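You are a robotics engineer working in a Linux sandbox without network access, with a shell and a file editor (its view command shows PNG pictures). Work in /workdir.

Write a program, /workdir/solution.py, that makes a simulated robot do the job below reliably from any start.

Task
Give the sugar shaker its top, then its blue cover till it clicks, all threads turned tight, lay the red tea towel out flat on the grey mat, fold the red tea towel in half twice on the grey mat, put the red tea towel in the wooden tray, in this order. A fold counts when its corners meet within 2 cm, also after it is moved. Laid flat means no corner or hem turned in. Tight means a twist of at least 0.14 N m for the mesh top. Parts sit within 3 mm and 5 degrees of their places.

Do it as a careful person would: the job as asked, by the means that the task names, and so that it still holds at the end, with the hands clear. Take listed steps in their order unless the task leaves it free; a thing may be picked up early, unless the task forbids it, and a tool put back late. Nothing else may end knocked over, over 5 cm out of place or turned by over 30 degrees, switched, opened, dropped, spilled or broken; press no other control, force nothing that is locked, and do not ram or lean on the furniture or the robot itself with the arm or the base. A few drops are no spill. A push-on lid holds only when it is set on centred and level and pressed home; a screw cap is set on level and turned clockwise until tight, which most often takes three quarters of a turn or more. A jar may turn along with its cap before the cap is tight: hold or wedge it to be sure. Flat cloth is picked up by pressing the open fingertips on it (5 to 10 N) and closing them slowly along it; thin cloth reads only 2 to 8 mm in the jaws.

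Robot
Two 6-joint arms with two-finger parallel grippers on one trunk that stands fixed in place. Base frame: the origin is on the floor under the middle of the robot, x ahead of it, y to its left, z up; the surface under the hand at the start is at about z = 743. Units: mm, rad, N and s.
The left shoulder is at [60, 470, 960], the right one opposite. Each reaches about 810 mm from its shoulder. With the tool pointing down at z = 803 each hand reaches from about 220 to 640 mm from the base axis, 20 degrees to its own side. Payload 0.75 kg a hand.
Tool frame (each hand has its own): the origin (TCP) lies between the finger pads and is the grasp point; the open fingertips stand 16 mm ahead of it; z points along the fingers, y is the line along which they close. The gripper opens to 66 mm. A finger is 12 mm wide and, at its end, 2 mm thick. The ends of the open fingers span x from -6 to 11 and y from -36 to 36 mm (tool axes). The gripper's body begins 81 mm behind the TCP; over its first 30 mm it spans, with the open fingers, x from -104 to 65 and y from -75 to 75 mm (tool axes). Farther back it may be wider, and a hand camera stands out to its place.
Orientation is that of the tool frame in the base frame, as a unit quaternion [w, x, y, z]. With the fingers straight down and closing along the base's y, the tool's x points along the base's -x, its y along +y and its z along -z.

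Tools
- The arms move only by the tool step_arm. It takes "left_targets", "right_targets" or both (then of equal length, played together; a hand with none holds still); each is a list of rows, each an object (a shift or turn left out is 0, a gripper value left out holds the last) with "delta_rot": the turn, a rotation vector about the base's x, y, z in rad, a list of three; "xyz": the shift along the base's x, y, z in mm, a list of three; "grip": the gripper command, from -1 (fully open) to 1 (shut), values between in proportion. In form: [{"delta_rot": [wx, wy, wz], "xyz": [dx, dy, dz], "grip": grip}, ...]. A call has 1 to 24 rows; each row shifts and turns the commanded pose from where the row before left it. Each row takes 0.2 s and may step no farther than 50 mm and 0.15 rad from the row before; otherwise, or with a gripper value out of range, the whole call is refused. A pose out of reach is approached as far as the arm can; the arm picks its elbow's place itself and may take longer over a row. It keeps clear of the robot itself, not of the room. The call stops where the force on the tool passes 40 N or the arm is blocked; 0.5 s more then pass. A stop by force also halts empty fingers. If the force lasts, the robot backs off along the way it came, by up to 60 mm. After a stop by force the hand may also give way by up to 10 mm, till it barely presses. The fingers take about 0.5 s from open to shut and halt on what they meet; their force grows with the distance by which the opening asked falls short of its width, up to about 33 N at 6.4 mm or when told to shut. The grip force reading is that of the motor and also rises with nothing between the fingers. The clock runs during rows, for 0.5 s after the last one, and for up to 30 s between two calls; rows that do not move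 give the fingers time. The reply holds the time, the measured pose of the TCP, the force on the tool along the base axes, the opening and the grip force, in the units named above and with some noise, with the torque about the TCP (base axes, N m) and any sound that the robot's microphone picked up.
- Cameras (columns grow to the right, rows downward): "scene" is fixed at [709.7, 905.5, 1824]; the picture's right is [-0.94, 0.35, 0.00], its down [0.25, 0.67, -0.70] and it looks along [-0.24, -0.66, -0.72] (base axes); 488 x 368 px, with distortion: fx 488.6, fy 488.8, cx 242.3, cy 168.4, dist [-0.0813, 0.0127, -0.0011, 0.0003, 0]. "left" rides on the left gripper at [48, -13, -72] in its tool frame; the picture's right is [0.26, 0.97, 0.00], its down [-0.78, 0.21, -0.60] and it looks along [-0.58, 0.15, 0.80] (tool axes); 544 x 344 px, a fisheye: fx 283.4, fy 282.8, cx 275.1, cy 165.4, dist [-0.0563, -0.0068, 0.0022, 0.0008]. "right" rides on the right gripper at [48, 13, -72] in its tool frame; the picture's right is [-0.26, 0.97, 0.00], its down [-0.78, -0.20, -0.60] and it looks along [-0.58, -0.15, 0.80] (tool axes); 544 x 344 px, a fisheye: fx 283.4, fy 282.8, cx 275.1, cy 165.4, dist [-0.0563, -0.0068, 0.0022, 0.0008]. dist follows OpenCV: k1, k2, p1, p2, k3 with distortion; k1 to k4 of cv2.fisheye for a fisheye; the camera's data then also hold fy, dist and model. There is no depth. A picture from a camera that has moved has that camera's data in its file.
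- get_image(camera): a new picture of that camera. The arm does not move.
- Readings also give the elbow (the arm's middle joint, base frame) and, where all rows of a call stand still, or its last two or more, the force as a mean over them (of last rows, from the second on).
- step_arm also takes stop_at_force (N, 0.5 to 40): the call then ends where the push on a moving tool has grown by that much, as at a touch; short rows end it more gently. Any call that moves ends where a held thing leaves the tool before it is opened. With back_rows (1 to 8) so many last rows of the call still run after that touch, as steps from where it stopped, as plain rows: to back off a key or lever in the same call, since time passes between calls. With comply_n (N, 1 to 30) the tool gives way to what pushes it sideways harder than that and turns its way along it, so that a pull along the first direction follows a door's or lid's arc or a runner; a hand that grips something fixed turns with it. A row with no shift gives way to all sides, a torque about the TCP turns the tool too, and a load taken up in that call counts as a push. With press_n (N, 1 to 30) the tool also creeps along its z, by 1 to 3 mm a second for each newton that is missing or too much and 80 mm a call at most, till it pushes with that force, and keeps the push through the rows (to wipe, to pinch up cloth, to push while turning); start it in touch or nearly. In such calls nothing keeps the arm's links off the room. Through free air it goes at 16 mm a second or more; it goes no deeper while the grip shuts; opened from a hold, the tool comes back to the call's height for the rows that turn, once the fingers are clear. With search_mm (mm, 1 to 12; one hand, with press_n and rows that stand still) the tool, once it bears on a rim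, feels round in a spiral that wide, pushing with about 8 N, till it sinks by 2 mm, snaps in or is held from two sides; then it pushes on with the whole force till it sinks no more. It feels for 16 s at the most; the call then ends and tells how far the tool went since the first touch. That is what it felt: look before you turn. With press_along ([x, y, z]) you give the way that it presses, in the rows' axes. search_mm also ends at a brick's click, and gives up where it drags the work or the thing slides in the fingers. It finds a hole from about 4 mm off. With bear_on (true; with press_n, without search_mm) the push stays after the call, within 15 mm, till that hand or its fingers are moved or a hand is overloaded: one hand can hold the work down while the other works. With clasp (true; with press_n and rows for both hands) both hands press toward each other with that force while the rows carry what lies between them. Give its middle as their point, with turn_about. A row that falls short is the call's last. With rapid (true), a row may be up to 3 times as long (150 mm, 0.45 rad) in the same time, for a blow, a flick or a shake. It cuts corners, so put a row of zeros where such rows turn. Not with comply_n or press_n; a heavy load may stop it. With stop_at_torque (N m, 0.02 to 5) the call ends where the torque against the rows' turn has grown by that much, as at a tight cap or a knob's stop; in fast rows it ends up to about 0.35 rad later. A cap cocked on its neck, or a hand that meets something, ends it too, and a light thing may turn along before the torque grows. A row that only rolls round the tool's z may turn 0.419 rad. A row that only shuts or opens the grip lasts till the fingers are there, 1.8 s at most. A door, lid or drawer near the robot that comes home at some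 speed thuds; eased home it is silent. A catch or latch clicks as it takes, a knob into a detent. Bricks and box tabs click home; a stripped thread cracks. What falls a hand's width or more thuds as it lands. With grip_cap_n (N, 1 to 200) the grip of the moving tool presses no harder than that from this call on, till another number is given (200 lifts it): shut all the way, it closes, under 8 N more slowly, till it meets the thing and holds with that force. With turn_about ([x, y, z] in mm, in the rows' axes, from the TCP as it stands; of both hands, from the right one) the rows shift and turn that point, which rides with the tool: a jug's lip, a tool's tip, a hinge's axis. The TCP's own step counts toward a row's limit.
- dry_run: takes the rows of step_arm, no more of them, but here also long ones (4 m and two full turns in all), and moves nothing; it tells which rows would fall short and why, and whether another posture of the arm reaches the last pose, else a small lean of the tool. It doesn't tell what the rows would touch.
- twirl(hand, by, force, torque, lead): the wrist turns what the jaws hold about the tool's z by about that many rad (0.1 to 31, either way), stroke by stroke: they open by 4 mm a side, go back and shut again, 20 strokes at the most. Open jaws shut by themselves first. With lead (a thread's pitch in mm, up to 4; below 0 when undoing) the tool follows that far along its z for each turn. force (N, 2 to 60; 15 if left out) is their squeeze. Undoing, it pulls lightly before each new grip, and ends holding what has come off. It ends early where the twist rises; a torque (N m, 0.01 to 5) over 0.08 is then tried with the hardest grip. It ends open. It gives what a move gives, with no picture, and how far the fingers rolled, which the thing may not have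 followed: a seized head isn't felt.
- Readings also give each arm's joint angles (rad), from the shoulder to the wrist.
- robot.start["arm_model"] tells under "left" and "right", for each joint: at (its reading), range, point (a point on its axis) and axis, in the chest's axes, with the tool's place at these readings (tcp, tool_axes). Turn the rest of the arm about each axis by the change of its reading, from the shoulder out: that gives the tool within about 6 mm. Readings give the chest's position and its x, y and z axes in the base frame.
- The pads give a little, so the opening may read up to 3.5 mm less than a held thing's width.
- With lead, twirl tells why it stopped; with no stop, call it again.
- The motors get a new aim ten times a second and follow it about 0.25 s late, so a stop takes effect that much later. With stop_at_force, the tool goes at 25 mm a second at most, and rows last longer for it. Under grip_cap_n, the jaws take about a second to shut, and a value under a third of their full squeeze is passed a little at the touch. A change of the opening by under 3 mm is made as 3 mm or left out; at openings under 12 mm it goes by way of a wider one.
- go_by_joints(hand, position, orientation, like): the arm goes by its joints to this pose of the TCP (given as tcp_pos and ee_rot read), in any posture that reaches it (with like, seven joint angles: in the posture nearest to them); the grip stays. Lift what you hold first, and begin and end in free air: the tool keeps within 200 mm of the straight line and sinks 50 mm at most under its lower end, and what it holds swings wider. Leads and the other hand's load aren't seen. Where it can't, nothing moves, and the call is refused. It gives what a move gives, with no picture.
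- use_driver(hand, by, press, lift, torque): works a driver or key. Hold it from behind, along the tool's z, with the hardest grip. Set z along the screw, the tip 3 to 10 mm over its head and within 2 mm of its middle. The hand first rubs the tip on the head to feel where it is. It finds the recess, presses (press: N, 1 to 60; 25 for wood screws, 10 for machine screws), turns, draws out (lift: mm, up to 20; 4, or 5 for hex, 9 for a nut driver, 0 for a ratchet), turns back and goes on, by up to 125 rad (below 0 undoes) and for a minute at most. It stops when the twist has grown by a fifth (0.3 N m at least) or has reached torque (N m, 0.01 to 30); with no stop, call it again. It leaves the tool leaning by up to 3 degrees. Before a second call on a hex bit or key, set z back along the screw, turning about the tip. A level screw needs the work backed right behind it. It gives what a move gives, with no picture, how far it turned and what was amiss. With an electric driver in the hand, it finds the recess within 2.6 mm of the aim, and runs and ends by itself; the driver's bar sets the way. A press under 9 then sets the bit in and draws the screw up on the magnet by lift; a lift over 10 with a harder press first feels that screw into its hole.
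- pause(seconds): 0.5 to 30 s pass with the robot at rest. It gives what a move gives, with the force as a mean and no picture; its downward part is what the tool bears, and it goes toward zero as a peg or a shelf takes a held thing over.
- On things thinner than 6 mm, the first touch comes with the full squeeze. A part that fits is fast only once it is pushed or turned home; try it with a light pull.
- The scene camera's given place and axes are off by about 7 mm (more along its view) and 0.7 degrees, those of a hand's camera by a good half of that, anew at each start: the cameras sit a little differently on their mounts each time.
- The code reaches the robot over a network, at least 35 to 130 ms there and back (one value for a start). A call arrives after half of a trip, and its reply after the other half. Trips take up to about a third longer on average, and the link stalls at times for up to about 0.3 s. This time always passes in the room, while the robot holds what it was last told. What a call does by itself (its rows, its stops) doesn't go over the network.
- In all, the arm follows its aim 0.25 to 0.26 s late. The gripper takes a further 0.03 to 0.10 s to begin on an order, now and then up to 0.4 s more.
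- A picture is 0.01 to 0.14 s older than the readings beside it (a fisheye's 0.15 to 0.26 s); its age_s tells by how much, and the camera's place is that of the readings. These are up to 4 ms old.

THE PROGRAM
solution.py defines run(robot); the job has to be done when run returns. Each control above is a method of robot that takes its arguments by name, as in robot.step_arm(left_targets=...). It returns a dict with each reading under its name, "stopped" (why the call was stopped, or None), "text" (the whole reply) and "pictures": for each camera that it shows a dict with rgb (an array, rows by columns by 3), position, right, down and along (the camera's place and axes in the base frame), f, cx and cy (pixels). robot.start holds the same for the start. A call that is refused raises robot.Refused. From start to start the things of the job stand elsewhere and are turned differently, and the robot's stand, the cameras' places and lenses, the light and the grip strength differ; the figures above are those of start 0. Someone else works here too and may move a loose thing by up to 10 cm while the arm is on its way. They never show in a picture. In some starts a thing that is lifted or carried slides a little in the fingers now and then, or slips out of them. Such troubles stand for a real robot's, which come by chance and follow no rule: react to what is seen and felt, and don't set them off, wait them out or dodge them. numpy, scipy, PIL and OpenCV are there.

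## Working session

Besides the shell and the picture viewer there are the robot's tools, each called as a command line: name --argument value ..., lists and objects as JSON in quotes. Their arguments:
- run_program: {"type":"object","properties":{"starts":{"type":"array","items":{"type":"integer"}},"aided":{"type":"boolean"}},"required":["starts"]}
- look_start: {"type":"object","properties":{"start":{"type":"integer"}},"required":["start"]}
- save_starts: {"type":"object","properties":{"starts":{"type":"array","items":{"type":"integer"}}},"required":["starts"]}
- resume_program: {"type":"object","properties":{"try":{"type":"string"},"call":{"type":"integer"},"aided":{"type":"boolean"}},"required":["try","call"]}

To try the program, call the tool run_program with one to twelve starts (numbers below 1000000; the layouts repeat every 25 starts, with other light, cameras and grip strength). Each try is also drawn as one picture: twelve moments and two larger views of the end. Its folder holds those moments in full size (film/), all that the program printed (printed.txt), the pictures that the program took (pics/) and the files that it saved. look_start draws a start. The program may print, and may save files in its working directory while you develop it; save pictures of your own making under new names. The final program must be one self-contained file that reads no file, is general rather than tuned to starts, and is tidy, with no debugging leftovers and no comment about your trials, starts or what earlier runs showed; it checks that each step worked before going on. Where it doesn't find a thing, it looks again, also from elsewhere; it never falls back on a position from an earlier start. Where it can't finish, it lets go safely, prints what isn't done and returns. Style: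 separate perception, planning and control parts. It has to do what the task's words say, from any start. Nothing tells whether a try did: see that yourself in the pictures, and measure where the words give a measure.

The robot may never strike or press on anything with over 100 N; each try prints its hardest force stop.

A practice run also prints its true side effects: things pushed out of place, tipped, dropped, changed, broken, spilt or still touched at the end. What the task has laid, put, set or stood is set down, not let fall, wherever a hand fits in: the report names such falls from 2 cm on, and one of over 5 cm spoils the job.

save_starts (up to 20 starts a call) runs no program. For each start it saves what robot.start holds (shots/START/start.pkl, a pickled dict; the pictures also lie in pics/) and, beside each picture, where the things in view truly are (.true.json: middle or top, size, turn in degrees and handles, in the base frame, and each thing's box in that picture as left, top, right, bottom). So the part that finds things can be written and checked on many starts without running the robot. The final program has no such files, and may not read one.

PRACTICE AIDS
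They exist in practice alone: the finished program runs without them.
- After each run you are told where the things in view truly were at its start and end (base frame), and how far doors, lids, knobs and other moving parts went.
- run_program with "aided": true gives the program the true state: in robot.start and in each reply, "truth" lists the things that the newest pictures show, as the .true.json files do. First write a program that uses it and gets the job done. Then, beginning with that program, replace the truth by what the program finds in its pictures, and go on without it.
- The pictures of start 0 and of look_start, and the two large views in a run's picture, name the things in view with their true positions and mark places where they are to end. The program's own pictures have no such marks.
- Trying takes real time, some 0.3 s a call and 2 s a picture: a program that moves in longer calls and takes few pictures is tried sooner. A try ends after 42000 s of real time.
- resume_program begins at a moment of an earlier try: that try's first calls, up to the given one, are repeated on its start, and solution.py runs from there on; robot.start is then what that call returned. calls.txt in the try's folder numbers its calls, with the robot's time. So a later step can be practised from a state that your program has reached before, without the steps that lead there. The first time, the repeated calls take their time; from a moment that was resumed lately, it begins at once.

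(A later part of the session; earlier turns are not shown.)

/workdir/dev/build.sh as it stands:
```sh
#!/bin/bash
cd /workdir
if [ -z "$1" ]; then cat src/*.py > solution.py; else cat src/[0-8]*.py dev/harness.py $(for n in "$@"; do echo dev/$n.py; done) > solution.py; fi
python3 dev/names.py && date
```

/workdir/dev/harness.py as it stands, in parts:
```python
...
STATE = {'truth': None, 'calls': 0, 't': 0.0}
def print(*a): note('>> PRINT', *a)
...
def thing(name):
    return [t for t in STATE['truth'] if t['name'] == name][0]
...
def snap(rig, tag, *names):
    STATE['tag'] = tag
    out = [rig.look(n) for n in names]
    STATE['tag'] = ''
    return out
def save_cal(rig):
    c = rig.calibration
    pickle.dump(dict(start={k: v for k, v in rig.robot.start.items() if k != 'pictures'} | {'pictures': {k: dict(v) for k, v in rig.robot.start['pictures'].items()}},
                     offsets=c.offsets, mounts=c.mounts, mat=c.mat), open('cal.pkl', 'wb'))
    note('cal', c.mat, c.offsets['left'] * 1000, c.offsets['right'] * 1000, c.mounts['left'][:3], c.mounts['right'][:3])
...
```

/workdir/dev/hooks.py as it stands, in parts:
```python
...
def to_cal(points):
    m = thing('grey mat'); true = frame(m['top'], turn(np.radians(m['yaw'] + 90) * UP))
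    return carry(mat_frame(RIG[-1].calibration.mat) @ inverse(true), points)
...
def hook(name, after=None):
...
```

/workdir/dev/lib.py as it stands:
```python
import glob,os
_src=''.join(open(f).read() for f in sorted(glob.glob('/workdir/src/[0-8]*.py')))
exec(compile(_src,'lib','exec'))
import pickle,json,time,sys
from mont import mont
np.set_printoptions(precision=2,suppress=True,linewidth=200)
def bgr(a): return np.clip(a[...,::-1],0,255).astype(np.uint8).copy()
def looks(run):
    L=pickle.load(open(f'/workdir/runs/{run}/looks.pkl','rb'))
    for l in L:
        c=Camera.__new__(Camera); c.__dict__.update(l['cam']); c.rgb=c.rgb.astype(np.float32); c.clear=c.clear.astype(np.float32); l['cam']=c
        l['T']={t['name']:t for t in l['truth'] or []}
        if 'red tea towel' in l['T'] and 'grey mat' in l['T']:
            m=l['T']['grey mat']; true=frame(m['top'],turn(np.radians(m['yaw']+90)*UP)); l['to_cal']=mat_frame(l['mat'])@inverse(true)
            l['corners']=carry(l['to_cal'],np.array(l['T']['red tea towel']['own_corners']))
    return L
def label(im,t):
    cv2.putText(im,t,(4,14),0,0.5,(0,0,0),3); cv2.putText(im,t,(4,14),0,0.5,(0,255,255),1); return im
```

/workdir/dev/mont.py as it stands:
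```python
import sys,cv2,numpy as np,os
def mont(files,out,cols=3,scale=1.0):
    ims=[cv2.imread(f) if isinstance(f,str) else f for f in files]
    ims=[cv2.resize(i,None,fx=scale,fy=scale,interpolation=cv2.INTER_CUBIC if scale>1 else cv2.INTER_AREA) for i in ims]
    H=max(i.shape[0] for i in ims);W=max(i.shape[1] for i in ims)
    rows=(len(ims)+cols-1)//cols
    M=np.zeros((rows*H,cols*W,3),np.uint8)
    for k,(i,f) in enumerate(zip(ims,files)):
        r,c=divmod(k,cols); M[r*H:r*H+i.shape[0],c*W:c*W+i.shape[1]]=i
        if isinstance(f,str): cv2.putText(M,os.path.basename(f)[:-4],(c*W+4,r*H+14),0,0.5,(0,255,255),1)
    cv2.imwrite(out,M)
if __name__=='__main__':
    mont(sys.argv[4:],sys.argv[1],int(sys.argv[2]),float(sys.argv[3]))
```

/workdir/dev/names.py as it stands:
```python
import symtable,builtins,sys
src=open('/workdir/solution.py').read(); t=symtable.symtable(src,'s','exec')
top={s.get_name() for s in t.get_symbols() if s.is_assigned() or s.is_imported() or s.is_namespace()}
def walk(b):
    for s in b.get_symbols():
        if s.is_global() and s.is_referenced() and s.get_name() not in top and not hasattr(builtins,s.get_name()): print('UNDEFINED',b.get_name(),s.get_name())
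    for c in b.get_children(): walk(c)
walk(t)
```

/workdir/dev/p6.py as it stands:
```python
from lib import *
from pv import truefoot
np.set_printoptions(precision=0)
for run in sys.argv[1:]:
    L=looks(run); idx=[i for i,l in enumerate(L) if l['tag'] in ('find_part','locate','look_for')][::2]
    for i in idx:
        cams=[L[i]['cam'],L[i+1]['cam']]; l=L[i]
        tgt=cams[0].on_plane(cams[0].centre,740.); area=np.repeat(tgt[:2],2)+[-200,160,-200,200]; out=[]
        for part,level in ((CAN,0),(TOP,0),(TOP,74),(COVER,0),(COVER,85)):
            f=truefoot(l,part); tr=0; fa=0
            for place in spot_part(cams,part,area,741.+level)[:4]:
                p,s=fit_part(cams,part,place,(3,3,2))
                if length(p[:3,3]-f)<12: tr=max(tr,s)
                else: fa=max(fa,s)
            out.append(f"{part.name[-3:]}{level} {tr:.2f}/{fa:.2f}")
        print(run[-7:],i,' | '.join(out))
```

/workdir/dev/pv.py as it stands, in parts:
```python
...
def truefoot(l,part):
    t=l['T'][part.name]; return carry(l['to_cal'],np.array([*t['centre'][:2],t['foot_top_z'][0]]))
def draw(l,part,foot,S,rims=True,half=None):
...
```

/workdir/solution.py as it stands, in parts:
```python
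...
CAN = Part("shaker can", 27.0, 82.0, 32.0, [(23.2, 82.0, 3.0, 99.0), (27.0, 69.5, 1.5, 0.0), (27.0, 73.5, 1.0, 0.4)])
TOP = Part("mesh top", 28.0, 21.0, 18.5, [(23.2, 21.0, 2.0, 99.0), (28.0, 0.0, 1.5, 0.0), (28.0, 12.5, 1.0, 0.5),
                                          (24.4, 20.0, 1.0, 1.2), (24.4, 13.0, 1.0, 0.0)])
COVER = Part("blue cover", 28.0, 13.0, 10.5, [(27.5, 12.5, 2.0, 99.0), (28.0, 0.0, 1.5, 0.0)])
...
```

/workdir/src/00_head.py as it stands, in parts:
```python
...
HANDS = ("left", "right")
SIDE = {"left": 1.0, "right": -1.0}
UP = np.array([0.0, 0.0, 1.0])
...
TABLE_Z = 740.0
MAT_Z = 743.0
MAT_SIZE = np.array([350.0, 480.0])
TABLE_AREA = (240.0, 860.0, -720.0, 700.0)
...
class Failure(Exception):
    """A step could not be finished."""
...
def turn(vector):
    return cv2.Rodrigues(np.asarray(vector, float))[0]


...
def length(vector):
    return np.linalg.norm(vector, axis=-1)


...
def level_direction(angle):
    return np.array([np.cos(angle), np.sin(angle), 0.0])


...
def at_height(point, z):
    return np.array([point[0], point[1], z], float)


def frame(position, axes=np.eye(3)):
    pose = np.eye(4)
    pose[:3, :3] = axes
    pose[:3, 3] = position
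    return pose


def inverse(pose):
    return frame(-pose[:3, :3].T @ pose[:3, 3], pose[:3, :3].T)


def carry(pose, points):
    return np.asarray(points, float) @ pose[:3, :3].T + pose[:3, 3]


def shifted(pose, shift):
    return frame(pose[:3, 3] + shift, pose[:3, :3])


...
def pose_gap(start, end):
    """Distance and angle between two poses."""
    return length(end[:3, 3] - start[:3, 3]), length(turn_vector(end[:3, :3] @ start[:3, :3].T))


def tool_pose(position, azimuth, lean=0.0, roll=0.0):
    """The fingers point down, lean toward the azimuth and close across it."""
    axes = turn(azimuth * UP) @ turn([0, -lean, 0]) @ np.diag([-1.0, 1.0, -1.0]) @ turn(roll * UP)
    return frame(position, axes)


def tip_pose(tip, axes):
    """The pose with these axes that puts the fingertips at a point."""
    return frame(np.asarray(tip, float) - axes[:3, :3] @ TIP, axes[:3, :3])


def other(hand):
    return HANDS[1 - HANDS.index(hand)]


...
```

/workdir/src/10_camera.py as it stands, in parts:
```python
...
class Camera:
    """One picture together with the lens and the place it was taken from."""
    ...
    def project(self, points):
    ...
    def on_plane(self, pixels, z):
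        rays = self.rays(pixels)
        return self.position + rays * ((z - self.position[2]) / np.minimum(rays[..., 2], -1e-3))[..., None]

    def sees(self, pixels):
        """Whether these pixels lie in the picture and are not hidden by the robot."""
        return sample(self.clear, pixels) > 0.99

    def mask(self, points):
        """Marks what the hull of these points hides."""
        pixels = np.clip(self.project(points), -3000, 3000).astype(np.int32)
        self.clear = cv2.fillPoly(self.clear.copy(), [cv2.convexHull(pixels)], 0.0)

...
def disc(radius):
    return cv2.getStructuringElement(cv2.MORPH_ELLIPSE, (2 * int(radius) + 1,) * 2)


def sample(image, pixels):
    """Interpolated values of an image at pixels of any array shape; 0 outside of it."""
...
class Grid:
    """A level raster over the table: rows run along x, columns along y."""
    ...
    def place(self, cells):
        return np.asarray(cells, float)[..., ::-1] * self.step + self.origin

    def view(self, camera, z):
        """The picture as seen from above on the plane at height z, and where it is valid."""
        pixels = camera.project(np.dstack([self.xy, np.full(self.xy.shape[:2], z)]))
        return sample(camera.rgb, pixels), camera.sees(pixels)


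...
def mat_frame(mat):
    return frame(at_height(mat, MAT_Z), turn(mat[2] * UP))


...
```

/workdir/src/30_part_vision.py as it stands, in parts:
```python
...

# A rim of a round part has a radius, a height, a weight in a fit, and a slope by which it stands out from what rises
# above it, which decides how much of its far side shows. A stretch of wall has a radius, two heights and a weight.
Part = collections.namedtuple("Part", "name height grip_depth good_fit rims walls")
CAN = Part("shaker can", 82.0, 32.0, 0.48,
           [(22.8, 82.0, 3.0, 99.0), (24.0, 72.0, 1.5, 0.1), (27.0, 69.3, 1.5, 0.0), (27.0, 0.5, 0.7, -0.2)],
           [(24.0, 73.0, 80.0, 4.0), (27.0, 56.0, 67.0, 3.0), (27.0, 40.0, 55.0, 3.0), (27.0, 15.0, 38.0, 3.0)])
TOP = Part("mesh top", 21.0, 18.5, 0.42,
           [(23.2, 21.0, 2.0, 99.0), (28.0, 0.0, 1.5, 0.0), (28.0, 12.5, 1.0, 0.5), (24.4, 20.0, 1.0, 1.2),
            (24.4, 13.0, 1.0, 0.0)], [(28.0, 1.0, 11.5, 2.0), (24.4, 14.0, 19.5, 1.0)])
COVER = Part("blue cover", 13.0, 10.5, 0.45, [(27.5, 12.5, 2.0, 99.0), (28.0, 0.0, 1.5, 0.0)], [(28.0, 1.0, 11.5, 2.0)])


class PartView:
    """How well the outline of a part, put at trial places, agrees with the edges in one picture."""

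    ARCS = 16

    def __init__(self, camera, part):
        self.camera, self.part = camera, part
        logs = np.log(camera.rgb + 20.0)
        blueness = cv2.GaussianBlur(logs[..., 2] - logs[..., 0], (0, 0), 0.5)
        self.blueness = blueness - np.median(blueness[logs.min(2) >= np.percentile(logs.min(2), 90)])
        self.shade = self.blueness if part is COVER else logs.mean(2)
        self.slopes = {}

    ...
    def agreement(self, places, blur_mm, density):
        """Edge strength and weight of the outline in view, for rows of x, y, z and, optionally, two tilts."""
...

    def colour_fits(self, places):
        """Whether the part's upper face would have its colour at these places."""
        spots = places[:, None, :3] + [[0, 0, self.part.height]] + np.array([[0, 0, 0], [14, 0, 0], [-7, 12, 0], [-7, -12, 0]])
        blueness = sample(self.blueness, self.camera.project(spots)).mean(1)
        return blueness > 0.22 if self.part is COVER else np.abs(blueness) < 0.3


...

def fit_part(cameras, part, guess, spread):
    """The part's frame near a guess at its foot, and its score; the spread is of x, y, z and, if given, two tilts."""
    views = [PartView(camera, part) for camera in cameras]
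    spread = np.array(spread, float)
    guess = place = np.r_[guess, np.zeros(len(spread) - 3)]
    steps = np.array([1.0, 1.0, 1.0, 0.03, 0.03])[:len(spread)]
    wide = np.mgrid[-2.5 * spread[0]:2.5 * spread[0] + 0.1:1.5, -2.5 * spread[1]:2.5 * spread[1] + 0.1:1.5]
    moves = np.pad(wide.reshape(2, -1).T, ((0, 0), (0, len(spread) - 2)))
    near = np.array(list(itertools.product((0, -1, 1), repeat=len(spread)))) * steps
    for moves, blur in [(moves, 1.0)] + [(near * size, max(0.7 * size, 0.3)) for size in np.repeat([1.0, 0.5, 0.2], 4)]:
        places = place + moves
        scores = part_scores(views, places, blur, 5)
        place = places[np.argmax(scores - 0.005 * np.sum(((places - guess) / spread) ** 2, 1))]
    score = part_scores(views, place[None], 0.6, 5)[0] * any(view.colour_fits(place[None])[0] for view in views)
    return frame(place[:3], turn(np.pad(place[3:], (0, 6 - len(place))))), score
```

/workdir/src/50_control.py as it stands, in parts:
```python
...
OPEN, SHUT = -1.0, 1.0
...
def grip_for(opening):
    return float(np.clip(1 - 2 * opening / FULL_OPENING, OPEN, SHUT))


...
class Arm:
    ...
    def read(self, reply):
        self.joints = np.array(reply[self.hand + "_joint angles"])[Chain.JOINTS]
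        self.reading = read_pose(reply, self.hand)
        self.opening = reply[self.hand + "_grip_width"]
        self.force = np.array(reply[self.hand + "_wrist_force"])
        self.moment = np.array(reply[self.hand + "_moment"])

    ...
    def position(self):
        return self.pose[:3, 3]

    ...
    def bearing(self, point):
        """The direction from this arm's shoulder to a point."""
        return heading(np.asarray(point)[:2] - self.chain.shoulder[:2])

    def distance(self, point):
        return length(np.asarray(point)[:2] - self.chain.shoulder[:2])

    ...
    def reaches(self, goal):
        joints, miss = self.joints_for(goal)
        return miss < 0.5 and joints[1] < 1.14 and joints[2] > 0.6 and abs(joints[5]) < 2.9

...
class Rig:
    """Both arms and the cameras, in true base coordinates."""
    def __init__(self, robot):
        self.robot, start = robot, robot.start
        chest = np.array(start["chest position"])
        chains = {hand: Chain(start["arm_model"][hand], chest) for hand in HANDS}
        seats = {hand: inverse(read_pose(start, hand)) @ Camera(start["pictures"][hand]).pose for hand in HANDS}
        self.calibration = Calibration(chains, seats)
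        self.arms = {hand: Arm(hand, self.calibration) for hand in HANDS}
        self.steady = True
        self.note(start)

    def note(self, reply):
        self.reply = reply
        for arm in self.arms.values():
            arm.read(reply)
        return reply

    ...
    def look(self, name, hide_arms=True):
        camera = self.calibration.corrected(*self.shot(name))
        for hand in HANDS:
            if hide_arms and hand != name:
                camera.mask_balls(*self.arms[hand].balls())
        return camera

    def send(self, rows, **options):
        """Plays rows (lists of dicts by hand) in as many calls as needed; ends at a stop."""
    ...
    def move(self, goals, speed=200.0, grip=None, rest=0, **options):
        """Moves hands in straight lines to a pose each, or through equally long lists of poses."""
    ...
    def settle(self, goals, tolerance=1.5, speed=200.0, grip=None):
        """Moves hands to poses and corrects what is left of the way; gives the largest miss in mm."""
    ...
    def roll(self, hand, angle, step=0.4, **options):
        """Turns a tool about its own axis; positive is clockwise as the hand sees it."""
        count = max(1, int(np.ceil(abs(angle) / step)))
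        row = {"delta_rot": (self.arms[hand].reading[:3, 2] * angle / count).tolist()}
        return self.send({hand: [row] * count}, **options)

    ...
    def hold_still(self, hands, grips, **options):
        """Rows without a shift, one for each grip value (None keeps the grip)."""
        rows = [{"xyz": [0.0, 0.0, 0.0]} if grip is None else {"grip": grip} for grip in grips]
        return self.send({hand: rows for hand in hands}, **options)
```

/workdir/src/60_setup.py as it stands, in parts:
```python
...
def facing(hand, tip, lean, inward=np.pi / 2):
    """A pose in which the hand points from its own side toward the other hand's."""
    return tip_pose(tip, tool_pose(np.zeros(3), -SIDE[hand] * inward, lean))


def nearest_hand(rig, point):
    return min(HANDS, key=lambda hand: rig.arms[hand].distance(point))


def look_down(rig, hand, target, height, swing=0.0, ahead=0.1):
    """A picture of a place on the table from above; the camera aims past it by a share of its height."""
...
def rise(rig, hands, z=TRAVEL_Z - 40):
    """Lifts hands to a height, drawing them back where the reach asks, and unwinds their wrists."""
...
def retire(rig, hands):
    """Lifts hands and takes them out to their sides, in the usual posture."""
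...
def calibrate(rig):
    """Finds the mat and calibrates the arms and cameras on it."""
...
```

View /workdir/view/a.png

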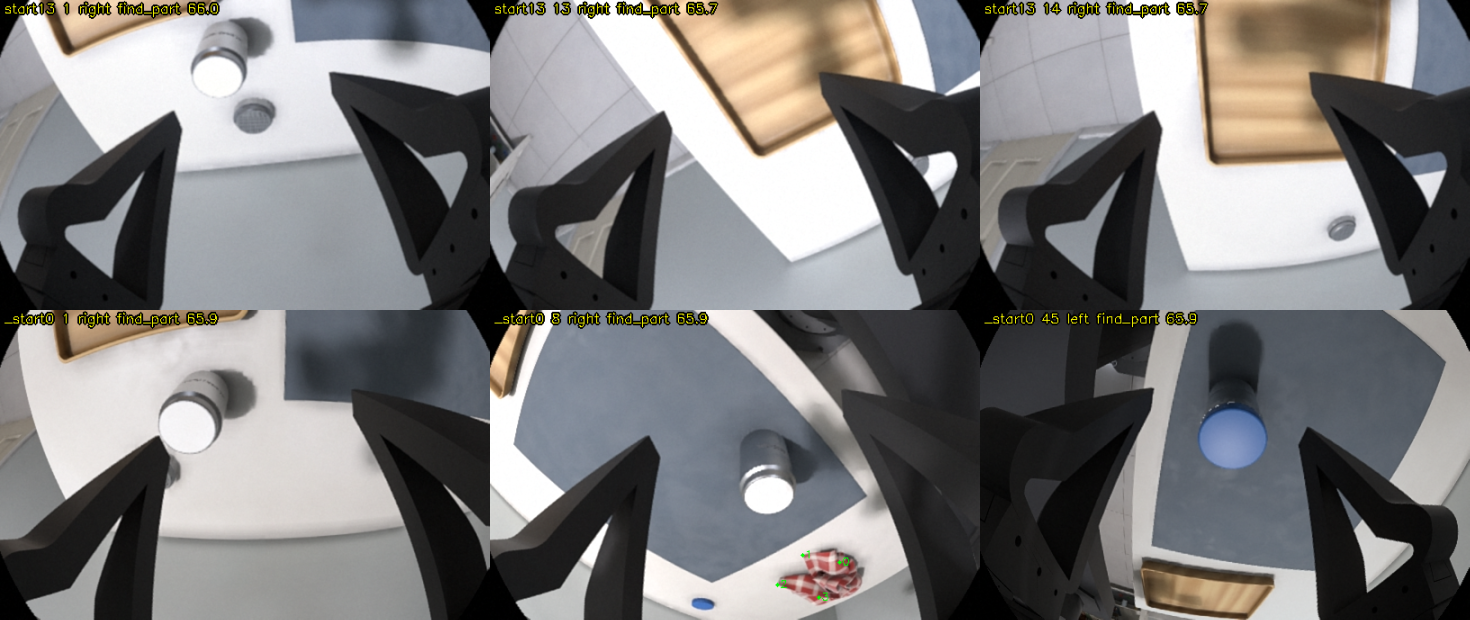

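```bash
cd /workdir/dev; cat > p7.py <<'EOF'
from lib import *
from pv import truefoot
np.set_printoptions(precision=2)
out={p.name:[] for p in (CAN,TOP,COVER)}
for run in sys.argv[1:]:
    L=looks(run)
    for i,l in enumerate(L):
        c=l['cam']
        if l['name']=='scene': continue
        logs=np.log(c.rgb+20.); lo=logs.min(2); white=np.median(logs[lo>=np.percentile(lo,90)],axis=0)
        for part in (CAN,TOP,COVER):
            f=truefoot(l,part)
            if any(length((truefoot(l,p)-f)[:2])<60 and truefoot(l,p)[2]>f[2]+5 for p in (TOP,COVER) if p is not part): continue
            sp=c.project(f+part.height*UP+np.array([[0,0,0],[12,0,0],[-6,10,0],[-6,-10,0]]))
            if not c.sees(sp).all() or length(f-c.position)>450 or c.position[2]<f[2]+part.height+15: continue
            v=(sample(cv2.GaussianBlur(logs,(0,0),1.0),sp)-white)
            out[part.name].append((v.mean(1).min(),v.mean(1).max(),(v[:,2]-v[:,0]).min(),(v[:,2]-v[:,0]).max(),run[-7:],i))
for k,v in out.items():
    a=np.array([x[:4] for x in v]); print(k,len(a),'\n',np.percentile(a,[0,5,50,95,100],axis=0).T, [v[j][4:] for j in (a[:,0].argmin(),a[:,1].argmax(),a[:,2].argmin(),a[:,3].argmax())])
EOF
python3 p7.py 033_start0 033_start13 033_start19 032_start0 032_start13 032_start19 028_start1 028_start13
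```

```text
shaker can 40 
 [[-0.99 -0.85 -0.18  0.08  0.24]
 [-0.6  -0.52  0.    0.09  0.25]
 [-0.01 -0.01  0.01  0.04  0.05]
 [-0.01  0.    0.02  0.06  0.09]] [('start13', 7), ('_start0', 19), ('start13', 1), ('start13', 7)]
mesh top 78 
 [[-2.09 -1.7  -0.79 -0.33 -0.12]
 [-1.18 -0.83 -0.59 -0.02  0.04]
 [-0.12 -0.1   0.03  0.07  0.11]
 [-0.09 -0.05  0.05  0.13  0.14]] [('start19', 21), ('_start0', 21), ('_start1', 22), ('start13', 3)]
blue cover 50 
 [[-1.32 -1.26 -0.7  -0.34 -0.16]
 [-1.14 -0.93 -0.39 -0.2   0.09]
 [ 0.29  0.31  0.47  0.87  0.9 ]
 [ 0.41  0.56  0.75  0.9   0.91]] [('_start0', 40), ('start19', 36), ('start19', 42), ('start13', 2)]
```

```bash
cd /workdir; grep -hE "w5[0-9]" runs/033_start0/log.txt | grep -oE "[lr] p\[[^]]*\]| w[0-9.]+ g[0-9.]+" | grep -E " w5" | sort | uniq -c | sort -k2 | awk '{print $2}' | uniq | tr '\n' ' '; python3 - <<'EOF'
p='src/30_part_vision.py'; s=open(p).read()
a=s.index('# A rim of a round part'); b=s.index('class PartView')
s=s[:a]+'''# A rim of a round part has a radius, a height, a weight in a fit, and a slope by which it stands out from what rises
# above it, which decides how much of its far side shows. A stretch of wall has a radius, two heights and a weight.
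# The level is that of the part's foot over the table; blueness and brightness are ranges for its upper face.
Part = collections.namedtuple("Part", "name height level grip_depth blueness brightness rims walls")
CAN = Part("shaker can", 82.0, 0.0, 32.0, (-0.2, 0.2), (-0.45, 9.0),
           [(22.8, 82.0, 3.0, 99.0), (24.0, 72.0, 1.5, 0.1), (27.0, 69.3, 1.5, 0.0), (27.0, 0.5, 0.7, -0.2)],
           [(24.0, 73.0, 80.0, 4.0), (27.0, 56.0, 67.0, 3.0), (27.0, 40.0, 55.0, 3.0), (27.0, 15.0, 38.0, 3.0)])
TOP = Part("mesh top", 21.0, 0.0, 18.5, (-0.22, 0.22), (-1.6, -0.15),
           [(23.2, 21.0, 2.0, 99.0), (28.0, 0.0, 1.5, 0.0), (28.0, 12.5, 1.0, 0.5), (24.4, 20.0, 1.0, 1.2),
            (24.4, 13.0, 1.0, 0.0)], [(28.0, 1.0, 11.5, 2.0), (24.4, 14.0, 19.5, 1.0)])
COVER = Part("blue cover", 13.0, 0.0, 10.5, (0.22, 9.0), (-9.0, 9.0),
             [(27.5, 12.5, 2.0, 99.0), (28.0, 0.0, 1.5, 0.0)], [(28.0, 1.0, 11.5, 2.0)])
TOP_ON_CAN = TOP._replace(level=72.5, grip_depth=32.0)
COVER_ON_TOP = COVER._replace(level=85.0, grip_depth=32.0)


'''+s[b:]
s=s.replace('''        blueness = cv2.GaussianBlur(logs[..., 2] - logs[..., 0], (0, 0), 0.5)
        self.blueness = blueness - np.median(blueness[logs.min(2) >= np.percentile(logs.min(2), 90)])
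        self.shade = self.blueness if part is COVER else logs.mean(2)
''','''        logs -= np.median(logs[logs.min(2) >= np.percentile(logs.min(2), 90)], axis=0)
        self.blueness, self.brightness = cv2.GaussianBlur(logs[..., 2] - logs[..., 0], (0, 0), 0.5), logs.mean(2)
        self.shade = self.blueness if part.blueness[0] > 0 else self.brightness
''')
a=s.index('    def colour_fits'); 
s=s[:a]+'''    def colour_fits(self, feet):
        """Whether the picture shows the colour of the part's upper face over these feet."""
        spots = np.array([[0, 0, 0], [13, 0, 0], [-13, 0, 0], [0, 13, 0], [0, -13, 0]]) + self.part.height * UP
        pixels = self.camera.project(feet[:, None] + spots)
        fits = self.camera.sees(pixels).sum(1) >= 4
        for image, (low, high) in ((self.blueness, self.part.blueness), (self.brightness, self.part.brightness)):
            value = np.median(sample(image, pixels), axis=1)
            fits &= (value > low) & (value < high)
        return fits


def part_scores(views, places, blur_mm, density):
    strength, weight = np.sum([view.agreement(places, blur_mm, density) for view in views], axis=0)
    return strength / np.maximum(weight, 1.2 * PartView.ARCS * views[0].part.rims[0][2])


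def spot_part(cameras, part, area):
    """The likeliest places of the part's foot in an area, the best first."""
    views, grid = [PartView(camera, part) for camera in cameras], Grid(area, 3.0)
    places = np.dstack([grid.xy, np.full(grid.xy.shape[:2], TABLE_Z + 1 + part.level)]).reshape(-1, 3)
    likely = np.any([view.colour_fits(places) for view in views], axis=0)
    scores = np.zeros(len(places), np.float32)
    for batch in np.array_split(np.flatnonzero(likely), 1 + likely.sum() // 4000) if likely.any() else []:
        scores[batch] = part_scores(views, places[batch], 1.5, 2)
    scores = scores.reshape(grid.xy.shape[:2])
    peaks = np.flatnonzero((scores == cv2.dilate(scores, disc(6))) & (scores > 0))
    return places[peaks[np.argsort(-scores.flat[peaks])]]


'''+s[s.index('def fit_part'):]
s=s.replace('''    score = part_scores(views, place[None], 0.6, 5)[0] * any(view.colour_fits(place[None])[0] for view in views)
''','''    score = part_scores(views, place[None], 0.6, 5)[0]
''')
open(p,'w').write(s)
EOF
cd dev; sed -i 's/for part,level in .*/for part in (CAN,TOP,TOP_ON_CAN,COVER,COVER_ON_TOP):/; s/area,741.+level/area/; s/{level}/{part.level:.0f}/' p6.py; time python3 p6.py 033_start0 033_start13 033_start19
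cat > p4.py <<'EOF'
from lib import *
np.set_printoptions(precision=2)
for s in range(40):
    st=pickle.load(open(f'/workdir/shots/{s}/start.pkl','rb')); T={t['name']:t for t in json.load(open(f'/workdir/shots/{s}/pics/000_scene.true.json'))['things']}
    cam=Camera(st['pictures']['scene']); o=[]
    for part,finder in ((CAN,CAN),(CAN,TOP),(TOP,TOP),(COVER,COVER)):
        if part.name not in T: o.append('-'); continue
        r=spot_part([cam],finder,TABLE_AREA); d=length(r-np.array([*T[part.name]['centre'][:2],740]))<(130 if part is not finder else 50)
        o.append(int(np.argmax(d)) if d.any() else 'X')
    print(s,*o,end=' | ')
EOF
python3 p4.py
```

```text
w52.6 w53.0 w54.2 w54.6 w55.0 _start0 1 can0 0.80/0.29 | top0 0.60/0.36 | top72 0.00/0.41 | ver0 0.00/0.00 | ver85 0.00/0.00
_start0 8 can0 0.74/0.29 | top0 0.00/0.34 | top72 0.00/0.58 | ver0 0.00/0.00 | ver85 0.00/0.00
_start0 10 can0 0.00/0.24 | top0 0.59/0.21 | top72 0.00/0.18 | ver0 0.00/0.00 | ver85 0.00/0.00
_start0 27 can0 0.00/0.27 | top0 0.00/0.18 | top72 0.00/0.15 | ver0 0.79/0.00 | ver85 0.00/0.16
_start0 45 can0 0.00/0.28 | top0 0.00/0.36 | top72 0.00/0.28 | ver0 0.00/0.30 | ver85 0.71/0.00
start13 1 can0 0.61/0.24 | top0 0.58/0.28 | top72 0.00/0.21 | ver0 0.00/0.01 | ver85 0.00/0.00
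start13 5 can0 0.63/0.26 | top0 0.60/0.28 | top72 0.00/0.26 | ver0 0.00/0.07 | ver85 0.00/0.05
start13 10 can0 0.00/0.27 | top0 0.59/0.21 | top72 0.00/0.26 | ver0 0.00/0.00 | ver85 0.00/0.00
start13 13 can0 0.00/0.57 | top0 0.00/0.18 | top72 0.00/0.54 | ver0 0.00/0.00 | ver85 0.00/0.00
start19 1 can0 0.73/0.27 | top0 0.45/0.29 | top72 0.00/0.19 | ver0 0.00/0.00 | ver85 0.00/0.00
start19 8 can0 0.74/0.28 | top0 0.00/0.33 | top72 0.00/0.51 | ver0 0.00/0.00 | ver85 0.00/0.29
start19 10 can0 0.00/0.23 | top0 0.00/0.19 | top72 0.00/0.33 | ver0 0.00/0.00 | ver85 0.00/0.00
start19 12 can0 0.00/0.22 | top0 0.60/0.17 | top72 0.00/0.21 | ver0 0.00/0.00 | ver85 0.00/0.00
start19 29 can0 0.00/0.29 | top0 0.00/0.23 | top72 0.00/0.19 | ver0 0.82/0.00 | ver85 0.00/0.14
start19 47 can0 0.00/0.25 | top0 0.00/0.33 | top72 0.00/0.26 | ver0 0.00/0.30 | ver85 0.73/0.00
0 1 0 1 0 | 1 0 0 0 0 | 2 0 1 0 0 | 3 1 0 2 0 | 4 0 0 0 0 | 5 3 0 11 0 | 6 2 0 2 0 | 7 0 2 0 0 | 8 1 0 0 0 | 9 3 0 1 0 | 10 0 0 0 0 | 11 5 1 0 0 | 12 0 2 0 0 | 13 0 0 0 0 | 14 0 0 0 0 | 15 2 0 0 0 | 16 3 0 1 0 | 17 0 11 0 0 | 18 0 3 0 0 | 19 4 0 1 0 | 20 0 0 1 0 | 21 0 0 1 0 | 22 0 3 0 0 | 23 0 0 0 0 | 24 0 4 0 0 | 25 0 0 0 0 | 26 0 0 0 0 | 27 1 5 0 0 | 28 0 0 0 0 | 29 3 0 23 0 | 30 3 0 1 0 | 31 0 0 0 0 | 32 5 0 1 0 | 33 0 2 0 0 | 34 0 0 0 0 | 35 2 0 1 0 | 36 0 6 0 0 | 37 X 0 1 0 | 38 1 0 0 0 | 39 0 0 0 0 | 
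real	0m37.035s
user	0m36.282s
sys	0m1.437s
```

```bash
cd /workdir/dev; python3 - <<'EOF'
from lib import *
from pv import *
L=looks('033_start13'); cams=[L[13]['cam'],L[14]['cam']]; tgt=cams[0].on_plane(cams[0].centre,740.); area=np.repeat(tgt[:2],2)+[-200,160,-200,200]
ims=[]
for part in (CAN,TOP_ON_CAN):
    fits=[fit_part(cams,part,p,(3,3,2)) for p in spot_part(cams,part,area)[:4]]
    p,s=max(fits,key=lambda f:f[1]); print(p[:3,3],s,[PartView(c,part).colour_fits(p[None,:3,3]) for c in cams])
    ims+=[draw(L[i],part,p[:3,3],1) for i in (13,14)]
mont(ims,'/workdir/view/a.png',4,0.8)
EOF
```

```text
[ 673.99 -469.48  739.7 ] 0.572385536046087 [array([False]), array([False])]
[ 654.19 -476.48  814.2 ] 0.5433491511808799 [array([False]), array([ True])]
```

View /workdir/view/a.png

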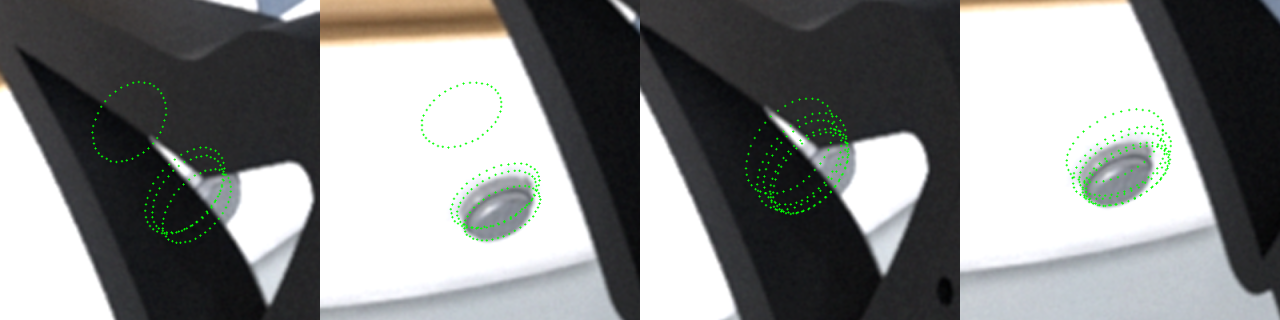

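```bash
cd /workdir; cat >> src/30_part_vision.py <<'EOF'


def match_parts(cameras, parts, target):
    """Which of the parts shows best near a target: the part, its foot and whether all pictures show it; or None."""
    area, matches = np.repeat(target[:2], 2) + [-170, 170, -200, 200], []
    for part in parts:
        views = [PartView(camera, part) for camera in cameras]
        for place in spot_part(cameras, part, area)[:4]:
            pose, score = fit_part(cameras, part, place, (3, 3, 2))
            showing = [view.colour_fits(pose[None, :3, 3])[0] for view in views]
            if score > GOOD_FIT and any(showing):
                matches.append((score + 0.1 * all(showing), part, pose[:3, 3], all(showing)))
    return max(matches, key=lambda match: match[0])[1:] if matches else None
EOF
python3 - <<'EOF'
p='/workdir/src/30_part_vision.py'; s=open(p).read()
s=s.replace('''COVER_ON_TOP = COVER._replace(level=85.0, grip_depth=32.0)
''','''COVER_ON_TOP = COVER._replace(level=85.0, grip_depth=32.0)
GOOD_FIT = 0.43
''')
open(p,'w').write(s)
p='/workdir/src/50_control.py'; s=open(p).read()
s=s.replace('''        self.steady = True
        self.note(start)
''','''        self.steady = True
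        self.sounds = []
        self.note(start)
''')
s=s.replace('''        self.reply = reply
''','''        self.reply = reply
        self.sounds += [line for line in reply.get("text", "").splitlines() if line.startswith("heard")]
''')
open(p,'w').write(s)
EOF
cat > src/65_shaker.py <<'EOF'

# ======================================================================================
# Planning: finding and moving the shaker's parts
# ======================================================================================

CARRY_HEIGHT = 30.0


def foot_at(rig, part, point):
    """The place of the part's foot when it stands at this point of the table or the mat."""
    local = carry(inverse(mat_frame(rig.calibration.mat)), at_height(point, 0))
    return at_height(point, part.level + (MAT_Z if np.all(np.abs(local[:2]) < MAT_SIZE / 2 + 10) else TABLE_Z))


def search_targets(rig, parts, hints):
    """Where to look for a part: the hints, what the scene camera suggests, then the rest of the table."""
    yield from hints
    retire(rig, HANDS)
    scene = rig.look("scene")
    for pair in zip(*(spot_part([scene], part, TABLE_AREA)[:2] for part in (TOP if parts[0] is CAN else parts[0], parts[0]))):
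        yield from pair
    for x, y in itertools.product((660.0, 420.0), (-300.0, 300.0, -100.0, 100.0, -500.0, 500.0)):
        yield np.array([x, y, TABLE_Z])


def find_part(rig, parts, hints):
    """Looks for one of the parts; gives which it is and the place of its foot."""
    searched = []
    for target in search_targets(rig, parts, hints):
        if any(length((target - done)[:2]) < 90 for done in searched):
            continue
        for _ in range(2):
            hand = nearest_hand(rig, target)
            if rig.arms[hand].distance(target) > 830:
                break
            searched.append(target)
            retire(rig, [other(hand)])
            rise(rig, [hand], 890.0)
            match = match_parts([look_down(rig, hand, target, 270.0, swing, 0.3) for swing in (-0.25, 0.25)], parts, target)
            if match is None:
                break
            part, target, sure = match
            if sure:
                return part, foot_at(rig, part, target)
    raise Failure(f"the {parts[0].name} was not found")


def measure_part(cameras, part, foot, spread=(4, 4, 1.5)):
    pose, score = fit_part(cameras, part, foot, spread)
    if score < GOOD_FIT:
        raise Failure(f"the {part.name} is not where it was")
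    return pose


def grasp_pose(part, foot, axes):
    """The fingers on both sides of a part, their ends its grip depth below its top."""
    axes = axes[:3, :3]
    pad, lowest = axes @ [min(5.0, 0.5 + 15 * abs(axes[2, 0])), 0.0, 9.0], (axes @ [10.0, 0.0, 15.5])[2]
    return frame(at_height(foot - pad, foot[2] + part.height - part.grip_depth - lowest), axes)


def holds_part(arm):
    return 50.0 < arm.opening < 58.0


def seat_in_hand(rig, hand, part, seat):
    """The place of a held part's foot in the tool's frame, measured anew, and its tilt."""
    if not holds_part(rig.arms[hand]):
        raise Failure(f"the {part.name} slipped out of the fingers")
    camera, tool = rig.look(hand, hide_arms=False), rig.arms[hand].pose
    pose = measure_part([camera], part, carry(tool, seat), (4, 4, 5, 0.06, 0.06))
    return carry(inverse(tool), pose[:3, 3]), np.arccos(pose[2, 2])


def close_on_part(rig, hand, part, foot, axes):
    """Centres the open fingers on the part between them and shuts them; gives its foot in the tool's frame."""
    arm = rig.arms[hand]
    foot = at_height(measure_part([rig.look(hand)], part, foot)[:3, 3], foot[2])
    if pose_gap(arm.pose, grasp_pose(part, foot, axes))[0] > 2.0:
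        rig.settle({hand: grasp_pose(part, foot, axes)}, tolerance=2.0, speed=50.0)
    seat = carry(inverse(arm.pose), foot) * [1, 0, 1]
    rig.hold_still([hand], [SHUT, None])
    if not holds_part(arm):
        raise Failure(f"the fingers missed the {part.name}")
    return seat


def grip_part(rig, hand, part, foot, axes, roll=0.0):
    """Takes hold of a part after close looks; gives the place of its foot in the tool's frame."""
    back = -axes[:3, 2]
    clear = part.grip_depth / back[2]
    rig.move({hand: shifted(grasp_pose(part, foot, axes), (clear + 70) * back)}, grip=OPEN, speed=240.0)
    if roll:
        rig.roll(hand, roll)
        axes = axes[:3, :3] @ turn(roll * UP)
    rig.move({hand: shifted(grasp_pose(part, foot, axes), (clear + 14) * back)}, speed=120.0, rest=3)
    foot = at_height(measure_part([rig.look(hand)], part, foot)[:3, 3], foot[2])
    pose = grasp_pose(part, foot, axes)
    rig.settle({hand: shifted(pose, (clear + 8) * back)}, speed=60.0)
    rig.move({hand: pose}, speed=60.0, rest=2)
    if pose_gap(rig.arms[hand].pose, pose)[0] > 7:
        raise Failure(f"the fingers did not get round the {part.name}")
    return close_on_part(rig, hand, part, foot, axes)


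def holding(axes, seat, foot):
    """The pose with these axes that brings a held part's foot to a place."""
    return frame(foot - axes[:3, :3] @ seat, axes[:3, :3])


def carry_part(rig, hand, part, route, **options):
    rig.move({hand: route}, **options)
    if not holds_part(rig.arms[hand]):
        raise Failure(f"the {part.name} slipped out of the fingers")


def release_part(rig, hand, part):
    arm = rig.arms[hand]
    rig.hold_still([hand], [OPEN])
    back = -arm.pose[:3, 2]
    rig.move({hand: shifted(arm.pose, (part.grip_depth / back[2] + 20) * back)}, speed=100.0, rest=2)


def set_down(rig, hand, part, seat, foot):
    axes = rig.arms[hand].pose
    rig.move({hand: holding(axes, seat, foot + 8 * UP)}, speed=80.0, rest=1)
    rig.move({hand: holding(axes, seat, foot - 1.5 * UP)}, speed=40.0, rest=2)
    release_part(rig, hand, part)


def carrying_route(rig, arm, part, foot, goal):
    """Three places, round the tray, and the tool's axes at them, with the least lean that reaches them all."""
    near, far = sorted((foot, goal), key=lambda place: place[0])
    corner = np.array([max(min(far[0], rig.calibration.mat[0] + 130), near[0]), near[1], max(near[2], far[2])])
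    if SIDE[arm.hand] * (far[1] - near[1]) < 60:
        corner = (near + far) / 2
    for lean in np.arange(0.0, 1.15, 0.05):
        ends = [arm.bearing(near) + SIDE[arm.hand] * 0.7 * (lean > 0.5), arm.bearing(far)]
        route = [(place, tool_pose(np.zeros(3), azimuth, lean))
                 for place, azimuth in zip((near, corner, far), np.linspace(*ends, 3))]
        if all(arm.reaches(shifted(grasp_pose(part, *station), z * UP)) for station in route for z in (0, 45)):
            return route if near is foot else route[::-1]
    raise Failure(f"the {part.name} is out of reach")


def move_part(rig, part, foot, goal):
    """Carries a part low over the table and sets it down."""
    hand = nearest_hand(rig, max((foot, goal), key=lambda place: abs(place[1])))
    arm = rig.arms[hand]
    retire(rig, [other(hand)])
    rise(rig, [hand], 890.0)
    first, *route = carrying_route(rig, arm, part, foot, goal)
    seat = grip_part(rig, hand, part, *first)
    carry_part(rig, hand, part, shifted(arm.pose, CARRY_HEIGHT * UP), speed=100.0)
    carry_part(rig, hand, part, [holding(axes, seat, place + CARRY_HEIGHT * UP) for place, axes in route], speed=150.0, rest=3)
    set_down(rig, hand, part, seat_in_hand(rig, hand, part, seat)[0], goal)


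def put_back(rig):
    """Lowers what a hand still holds onto whatever is under it, lets go and lifts the hands."""
    level = [hand for hand in HANDS if rig.arms[hand].pose[2, 2] > -0.2]
    if all(holds_part(arm) for arm in rig.arms.values()):
        rig.hold_still(level or HANDS[:1], [OPEN])
    for hand, arm in rig.arms.items():
        if holds_part(arm):
            for _ in range(3):
                before = arm.position[2]
                rig.hold_still([hand], [None] * 12, press_n=5.0, press_along=[0.0, 0.0, -1.0])
                if before - arm.position[2] < 4:
                    break
            rig.move({hand: arm.pose})
    rig.hold_still(HANDS, [OPEN])
    for hand in level:
        rig.move({hand: shifted(rig.arms[hand].pose, -70 * rig.arms[hand].pose[:3, 2])}, speed=100.0)
    rise(rig, HANDS, 900.0)


def persist(rig, step, tries, recover=put_back):
    """Runs a step until it works; the step is told how many tries have failed."""
    for count in range(tries):
        try:
            return step(count)
        except Failure as failure:
            print("Setback:", failure)
            recover(rig)
            if count == tries - 1:
                raise


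def fetch_part(rig, parts, goal, hints=()):
    """Finds one of the parts and stands it at the goal; gives which it is, its foot and where it was found."""
    found, hints = [], list(hints)

    def step(count):
        if count:
            hints[:0] = [arm.position for arm in rig.arms.values() if abs(arm.position[1]) < 560] + found[-1:]
        part, foot = find_part(rig, parts, hints)
        found.append(foot)
        if length((foot - goal)[:2]) > 12:
            move_part(rig, part, foot, foot_at(rig, part, goal))
            foot = foot_at(rig, part, goal)
        return part, foot, found[0]

    return persist(rig, step, 4)


# ======================================================================================
# Planning: assembling the shaker
# ======================================================================================

WOUND_BACK = -2.75
TIGHT_TORQUE = 0.28
SCREWING_LIFT = 48.0
DRIFT_PER_NEWTON = 0.38


def work_place(rig):
    """A place on the mat that both hands reach from straight above."""
    return np.array([rig.calibration.mat[0] - MAT_SIZE[0] / 2 + 55, 0.0, MAT_Z])


def staging_place(rig, hand):
    mat = rig.calibration.mat
    return np.array([work_place(rig)[0] + 50, np.clip(SIDE[hand] * 150, mat[1] - 195, mat[1] + 195), MAT_Z])


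def upright(arm, point):
    return tool_pose(np.zeros(3), arm.bearing(point))


def return_part(rig, hand, part, seat, foot):
    """Takes a part that is held over the shaker back to where it stood."""
    arm = rig.arms[hand]
    if holds_part(arm):
        high = MAT_Z + COVER_ON_TOP.level + 40
        rig.move({hand: [holding(arm.pose, seat, at_height(place, high)) for place in (carry(arm.pose, seat), foot)]
                  + [holding(arm.pose, seat, foot + CARRY_HEIGHT * UP)]}, speed=150.0)


def set_on(rig, hand, part, foot, base, base_foot, roll=0.0):
    """Takes a part from straight above and sets it centred on the base part; gives its foot in the tool's frame."""
    arm = rig.arms[hand]
    seat = grip_part(rig, hand, part, foot, upright(arm, foot), roll)
    axes, mouth = arm.pose, base_foot + base.height * UP
    sideways = axes[:3, 1] * np.sign(axes[:3, 1] @ (foot - mouth))
    try:
        carry_part(rig, hand, part, holding(axes, seat, at_height(foot, mouth[2] + 30)), speed=150.0)
        cameras = []
        for side in (1, -1):
            carry_part(rig, hand, part, holding(axes, seat, mouth + 35 * UP + 68 * side * sideways - 8 * axes[:3, 0]),
                       speed=150.0, rest=3)
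            cameras.append(rig.look(hand))
            cameras[-1].mask(carry(arm.pose, seat) + [32 * level_direction(angle) + z * UP for angle in np.arange(0, 6.2, 0.4)
                                                      for z in (-3, part.height + 3)])
        mouth = measure_part(cameras, base, base_foot, (8, 8, 1.5))[:3, 3] + base.height * UP
        carry_part(rig, hand, part, holding(axes, seat, mouth + 25 * UP), speed=120.0, rest=3)
        seat, tilt = seat_in_hand(rig, hand, part, seat)
        if tilt > 0.11 or length(seat[:2]) > 5:
            raise Failure(f"the {part.name} slid in the fingers")
    except Failure:
        return_part(rig, hand, part, seat, foot)
        raise
    rig.settle({hand: holding(axes, seat, mouth + 8 * UP)}, tolerance=1.0, speed=60.0)
    rig.move({hand: holding(axes, seat, mouth - 4 * UP)}, speed=30.0)
    return seat


def steady_can(rig, helper, axis):
    """Takes the lifted can from the side; gives the poses by which the hand can leave again."""
    grip = frame(at_height(axis, MAT_Z + SCREWING_LIFT + 36), facing(helper, np.zeros(3), 1.5)[:3, :3])
    grip = shifted(grip, -4 * grip[:3, 2])
    ready = shifted(grip, -85 * grip[:3, 2])
    away = shifted(ready, [0, SIDE[helper] * 60, 110])
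    rig.move({helper: [away, ready]}, grip=OPEN, speed=240.0)
    rig.settle({helper: shifted(grip, -50 * grip[:3, 2])}, tolerance=2.0, speed=100.0)
    rig.move({helper: grip}, speed=80.0)
    rig.hold_still([helper], [SHUT, None])
    return [ready, away]


def screwing_stroke(rig, hand, seat):
    """Takes a new hold of the top and turns it; gives its foot in the tool's frame and whether it is tight."""
    arm = rig.arms[hand]
    foot, place = carry(arm.pose, seat), arm.position
    rig.hold_still([hand], [OPEN])
    rig.roll(hand, WOUND_BACK - arm.joints[5])
    rig.move({hand: frame(place, arm.pose[:3, :3])}, speed=50.0, rest=2)
    foot = measure_part([rig.look(hand, hide_arms=False)], TOP, foot, (3, 3, 5, 0.06, 0.06))[:3, 3]
    rig.settle({hand: grasp_pose(TOP, foot, upright(arm, foot)[:3, :3] @ turn(WOUND_BACK * UP))}, tolerance=2.0, speed=50.0)
    seat = carry(inverse(arm.pose), foot) * [1, 0, 1]
    rig.hold_still([hand], [SHUT, None])
    if not holds_part(arm):
        raise Failure("the fingers missed the mesh top")
    rig.roll(hand, -2 * WOUND_BACK, 0.15, stop_at_torque=TIGHT_TORQUE / 2)
    for _ in range(30):
        if arm.moment[2] > TIGHT_TORQUE or arm.joints[5] > -WOUND_BACK - 0.1:
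            break
        rig.roll(hand, 0.07)
    return seat, arm.moment[2] > TIGHT_TORQUE


def screw_on_top(rig, base, foot, hints):
    """Starts the top on the standing can, lifts both, and turns it tight while the other hand holds the can."""
    hand, helper = "right", "left"
    arm, staging = rig.arms[hand], staging_place(rig, hand)
    if base is CAN:
        seat = set_on(rig, hand, TOP, fetch_part(rig, [TOP], staging, hints)[1], CAN, foot, WOUND_BACK)
    else:
        retire(rig, [helper])
        seat = grip_part(rig, hand, TOP, foot, upright(arm, foot), WOUND_BACK)
    rig.hold_still([hand], [None] * 3, press_n=6.0)
    rig.roll(hand, -2 * WOUND_BACK, 0.25, press_n=6.0)
    carry_part(rig, hand, TOP, shifted(arm.pose, SCREWING_LIFT * UP), speed=80.0, rest=2)
    way_out = steady_can(rig, helper, carry(arm.pose, seat))
    caught, tight = holds_part(rig.arms[helper]), False
    for _ in range(3 * caught):
        seat, tight = screwing_stroke(rig, hand, seat)
        if tight:
            break
    rig.hold_still([helper], [OPEN])
    rig.move({helper: way_out})
    if not caught:
        return_part(rig, hand, TOP, seat, staging)
    if not tight:
        raise Failure("the mesh top did not screw tight")
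    foot = foot_at(rig, TOP_ON_CAN, foot)
    set_down(rig, hand, TOP, seat_in_hand(rig, hand, TOP, seat)[0], foot)
    pose = measure_part([rig.look(hand)], TOP, foot, (4, 4, 5, 0.06, 0.06))
    if pose[2, 3] > foot[2] + 4.5:
        raise Failure("the mesh top does not sit down on the can")
    return foot_at(rig, TOP_ON_CAN, pose[:3, 3])


def press_till_click(rig, hand, foot):
    """Presses the cover's middle with two fingertips, harder and harder, till it is heard to click."""
    arm, face = rig.arms[hand], foot + COVER.height * UP
    axes, outward = upright(arm, face), level_direction(arm.bearing(face))
    rig.settle({hand: tip_pose(face + 12 * UP, axes)}, grip=grip_for(30.0), speed=80.0)
    rig.move({hand: tip_pose(face - UP, axes)}, speed=40.0)
    for force in (10.0, 15.0, 20.0, 25.0, 30.0):
        rows = [{"xyz": (-DRIFT_PER_NEWTON * 5.0 / 2 * outward).tolist()}] * 2 + [{"xyz": [0.0, 0.0, 0.0]}] * 3
        rig.send({hand: rows}, press_n=force)
        if rig.sounds:
            break
    rig.move({hand: arm.pose})
    rig.move({hand: shifted(arm.pose, 25 * UP)}, speed=80.0)
    rig.hold_still([hand], [OPEN])


def click_on_cover(rig, base, foot):
    hand = "left"
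    arm = rig.arms[hand]
    if base is TOP_ON_CAN:
        cover = fetch_part(rig, [COVER], staging_place(rig, hand))[1]
        rig.sounds.clear()
        seat = set_on(rig, hand, COVER, cover, TOP, foot)
    else:
        retire(rig, [other(hand)])
        rig.sounds.clear()
        seat = grip_part(rig, hand, COVER._replace(grip_depth=22.0), foot, upright(arm, foot), 1.2)
    rig.hold_still([hand], [None] * 4, press_n=8.0)
    foot = foot_at(rig, COVER_ON_TOP, carry(arm.pose, seat))
    rig.move({hand: arm.pose})
    release_part(rig, hand, COVER)
    if not rig.sounds:
        foot = measure_part([rig.look(hand)], COVER, foot + UP, (4, 4, 5, 0.06, 0.06))[:3, 3]
        press_till_click(rig, hand, foot)
    if not rig.sounds:
        raise Failure("the blue cover did not click")
    return foot_at(rig, COVER_ON_TOP, foot)


def assemble_shaker(rig):
    """Assembles the shaker on the mat and stands it where its can was found."""
    place = work_place(rig)
    _, can, home = fetch_part(rig, [CAN], place)

    def shaker(parts, foot, count):
        """Its uppermost part and that part's foot; after a setback it is looked for and brought back."""
        return fetch_part(rig, parts, place, [place])[:2] if count else (parts[0], foot)

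    try:
        top = persist(rig, lambda count: screw_on_top(rig, *shaker([CAN, TOP_ON_CAN], can, count),
                                                      [staging_place(rig, "right")] * (count > 0) + [home]), 4)
        persist(rig, lambda count: click_on_cover(rig, *shaker([TOP_ON_CAN, COVER_ON_TOP], top, count)), 4)
    finally:
        fetch_part(rig, [COVER_ON_TOP, TOP_ON_CAN, CAN], home, [place])
EOF
cat > dev/sh.py <<'EOF'
def foot(part):
    t = thing(part.name); return to_cal(np.array([*t['centre'][:2], t['foot_top_z'][0]]))
def state(rig, tag, *cams):
    snap(rig, tag, *cams)
    note('>>', tag, *[f"{t['name'][-5:]} {np.array(t['centre']).astype(int).tolist()} y{t['yaw']:.0f} t{t['tilt']} z{t['foot_top_z'][0]:.0f};" for t in map(thing, (CAN.name, TOP.name, COVER.name))])
_fit_part = fit_part
def fit_part(cameras, part, guess, spread):
    r = _fit_part(cameras, part, guess, spread)
    f = sys._getframe(1)
    while f.f_code.co_name in ('measure_part',): f = f.f_back
    if STATE['truth'] and (r[1] > 0.38 or f.f_code.co_name != 'match_parts'): note('> fit', f.f_code.co_name, part.name, f'{r[1]:.2f}', 'err', r[0][:3, 3] - foot(part), 'moved', (r[0][:3, 3] - guess), 'tilt', np.degrees(r[0][:2, 2]))
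    return r
for _n in ('move_part', 'screw_on_top', 'click_on_cover'):
    hook(_n, lambda r, rig, *a: state(rig, 'after', 'scene') if STATE['truth'] else '')
hook('screwing_stroke', lambda r, rig, hand, seat: f"{r} j5 {rig.arms[hand].joints[5]:.2f} M {rig.arms[hand].moment[2]}")
EOF
cat > dev/s5.py <<'EOF'
def experiment(robot):
    rig = Rig(robot); calibrate(rig); save_cal(rig); state(rig, 'start', 'scene')
    assemble_shaker(rig); retire(rig, HANDS); state(rig, 'end', 'scene')
EOF
dev/build.sh hooks sh s5
```

```text
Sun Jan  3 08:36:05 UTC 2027
```

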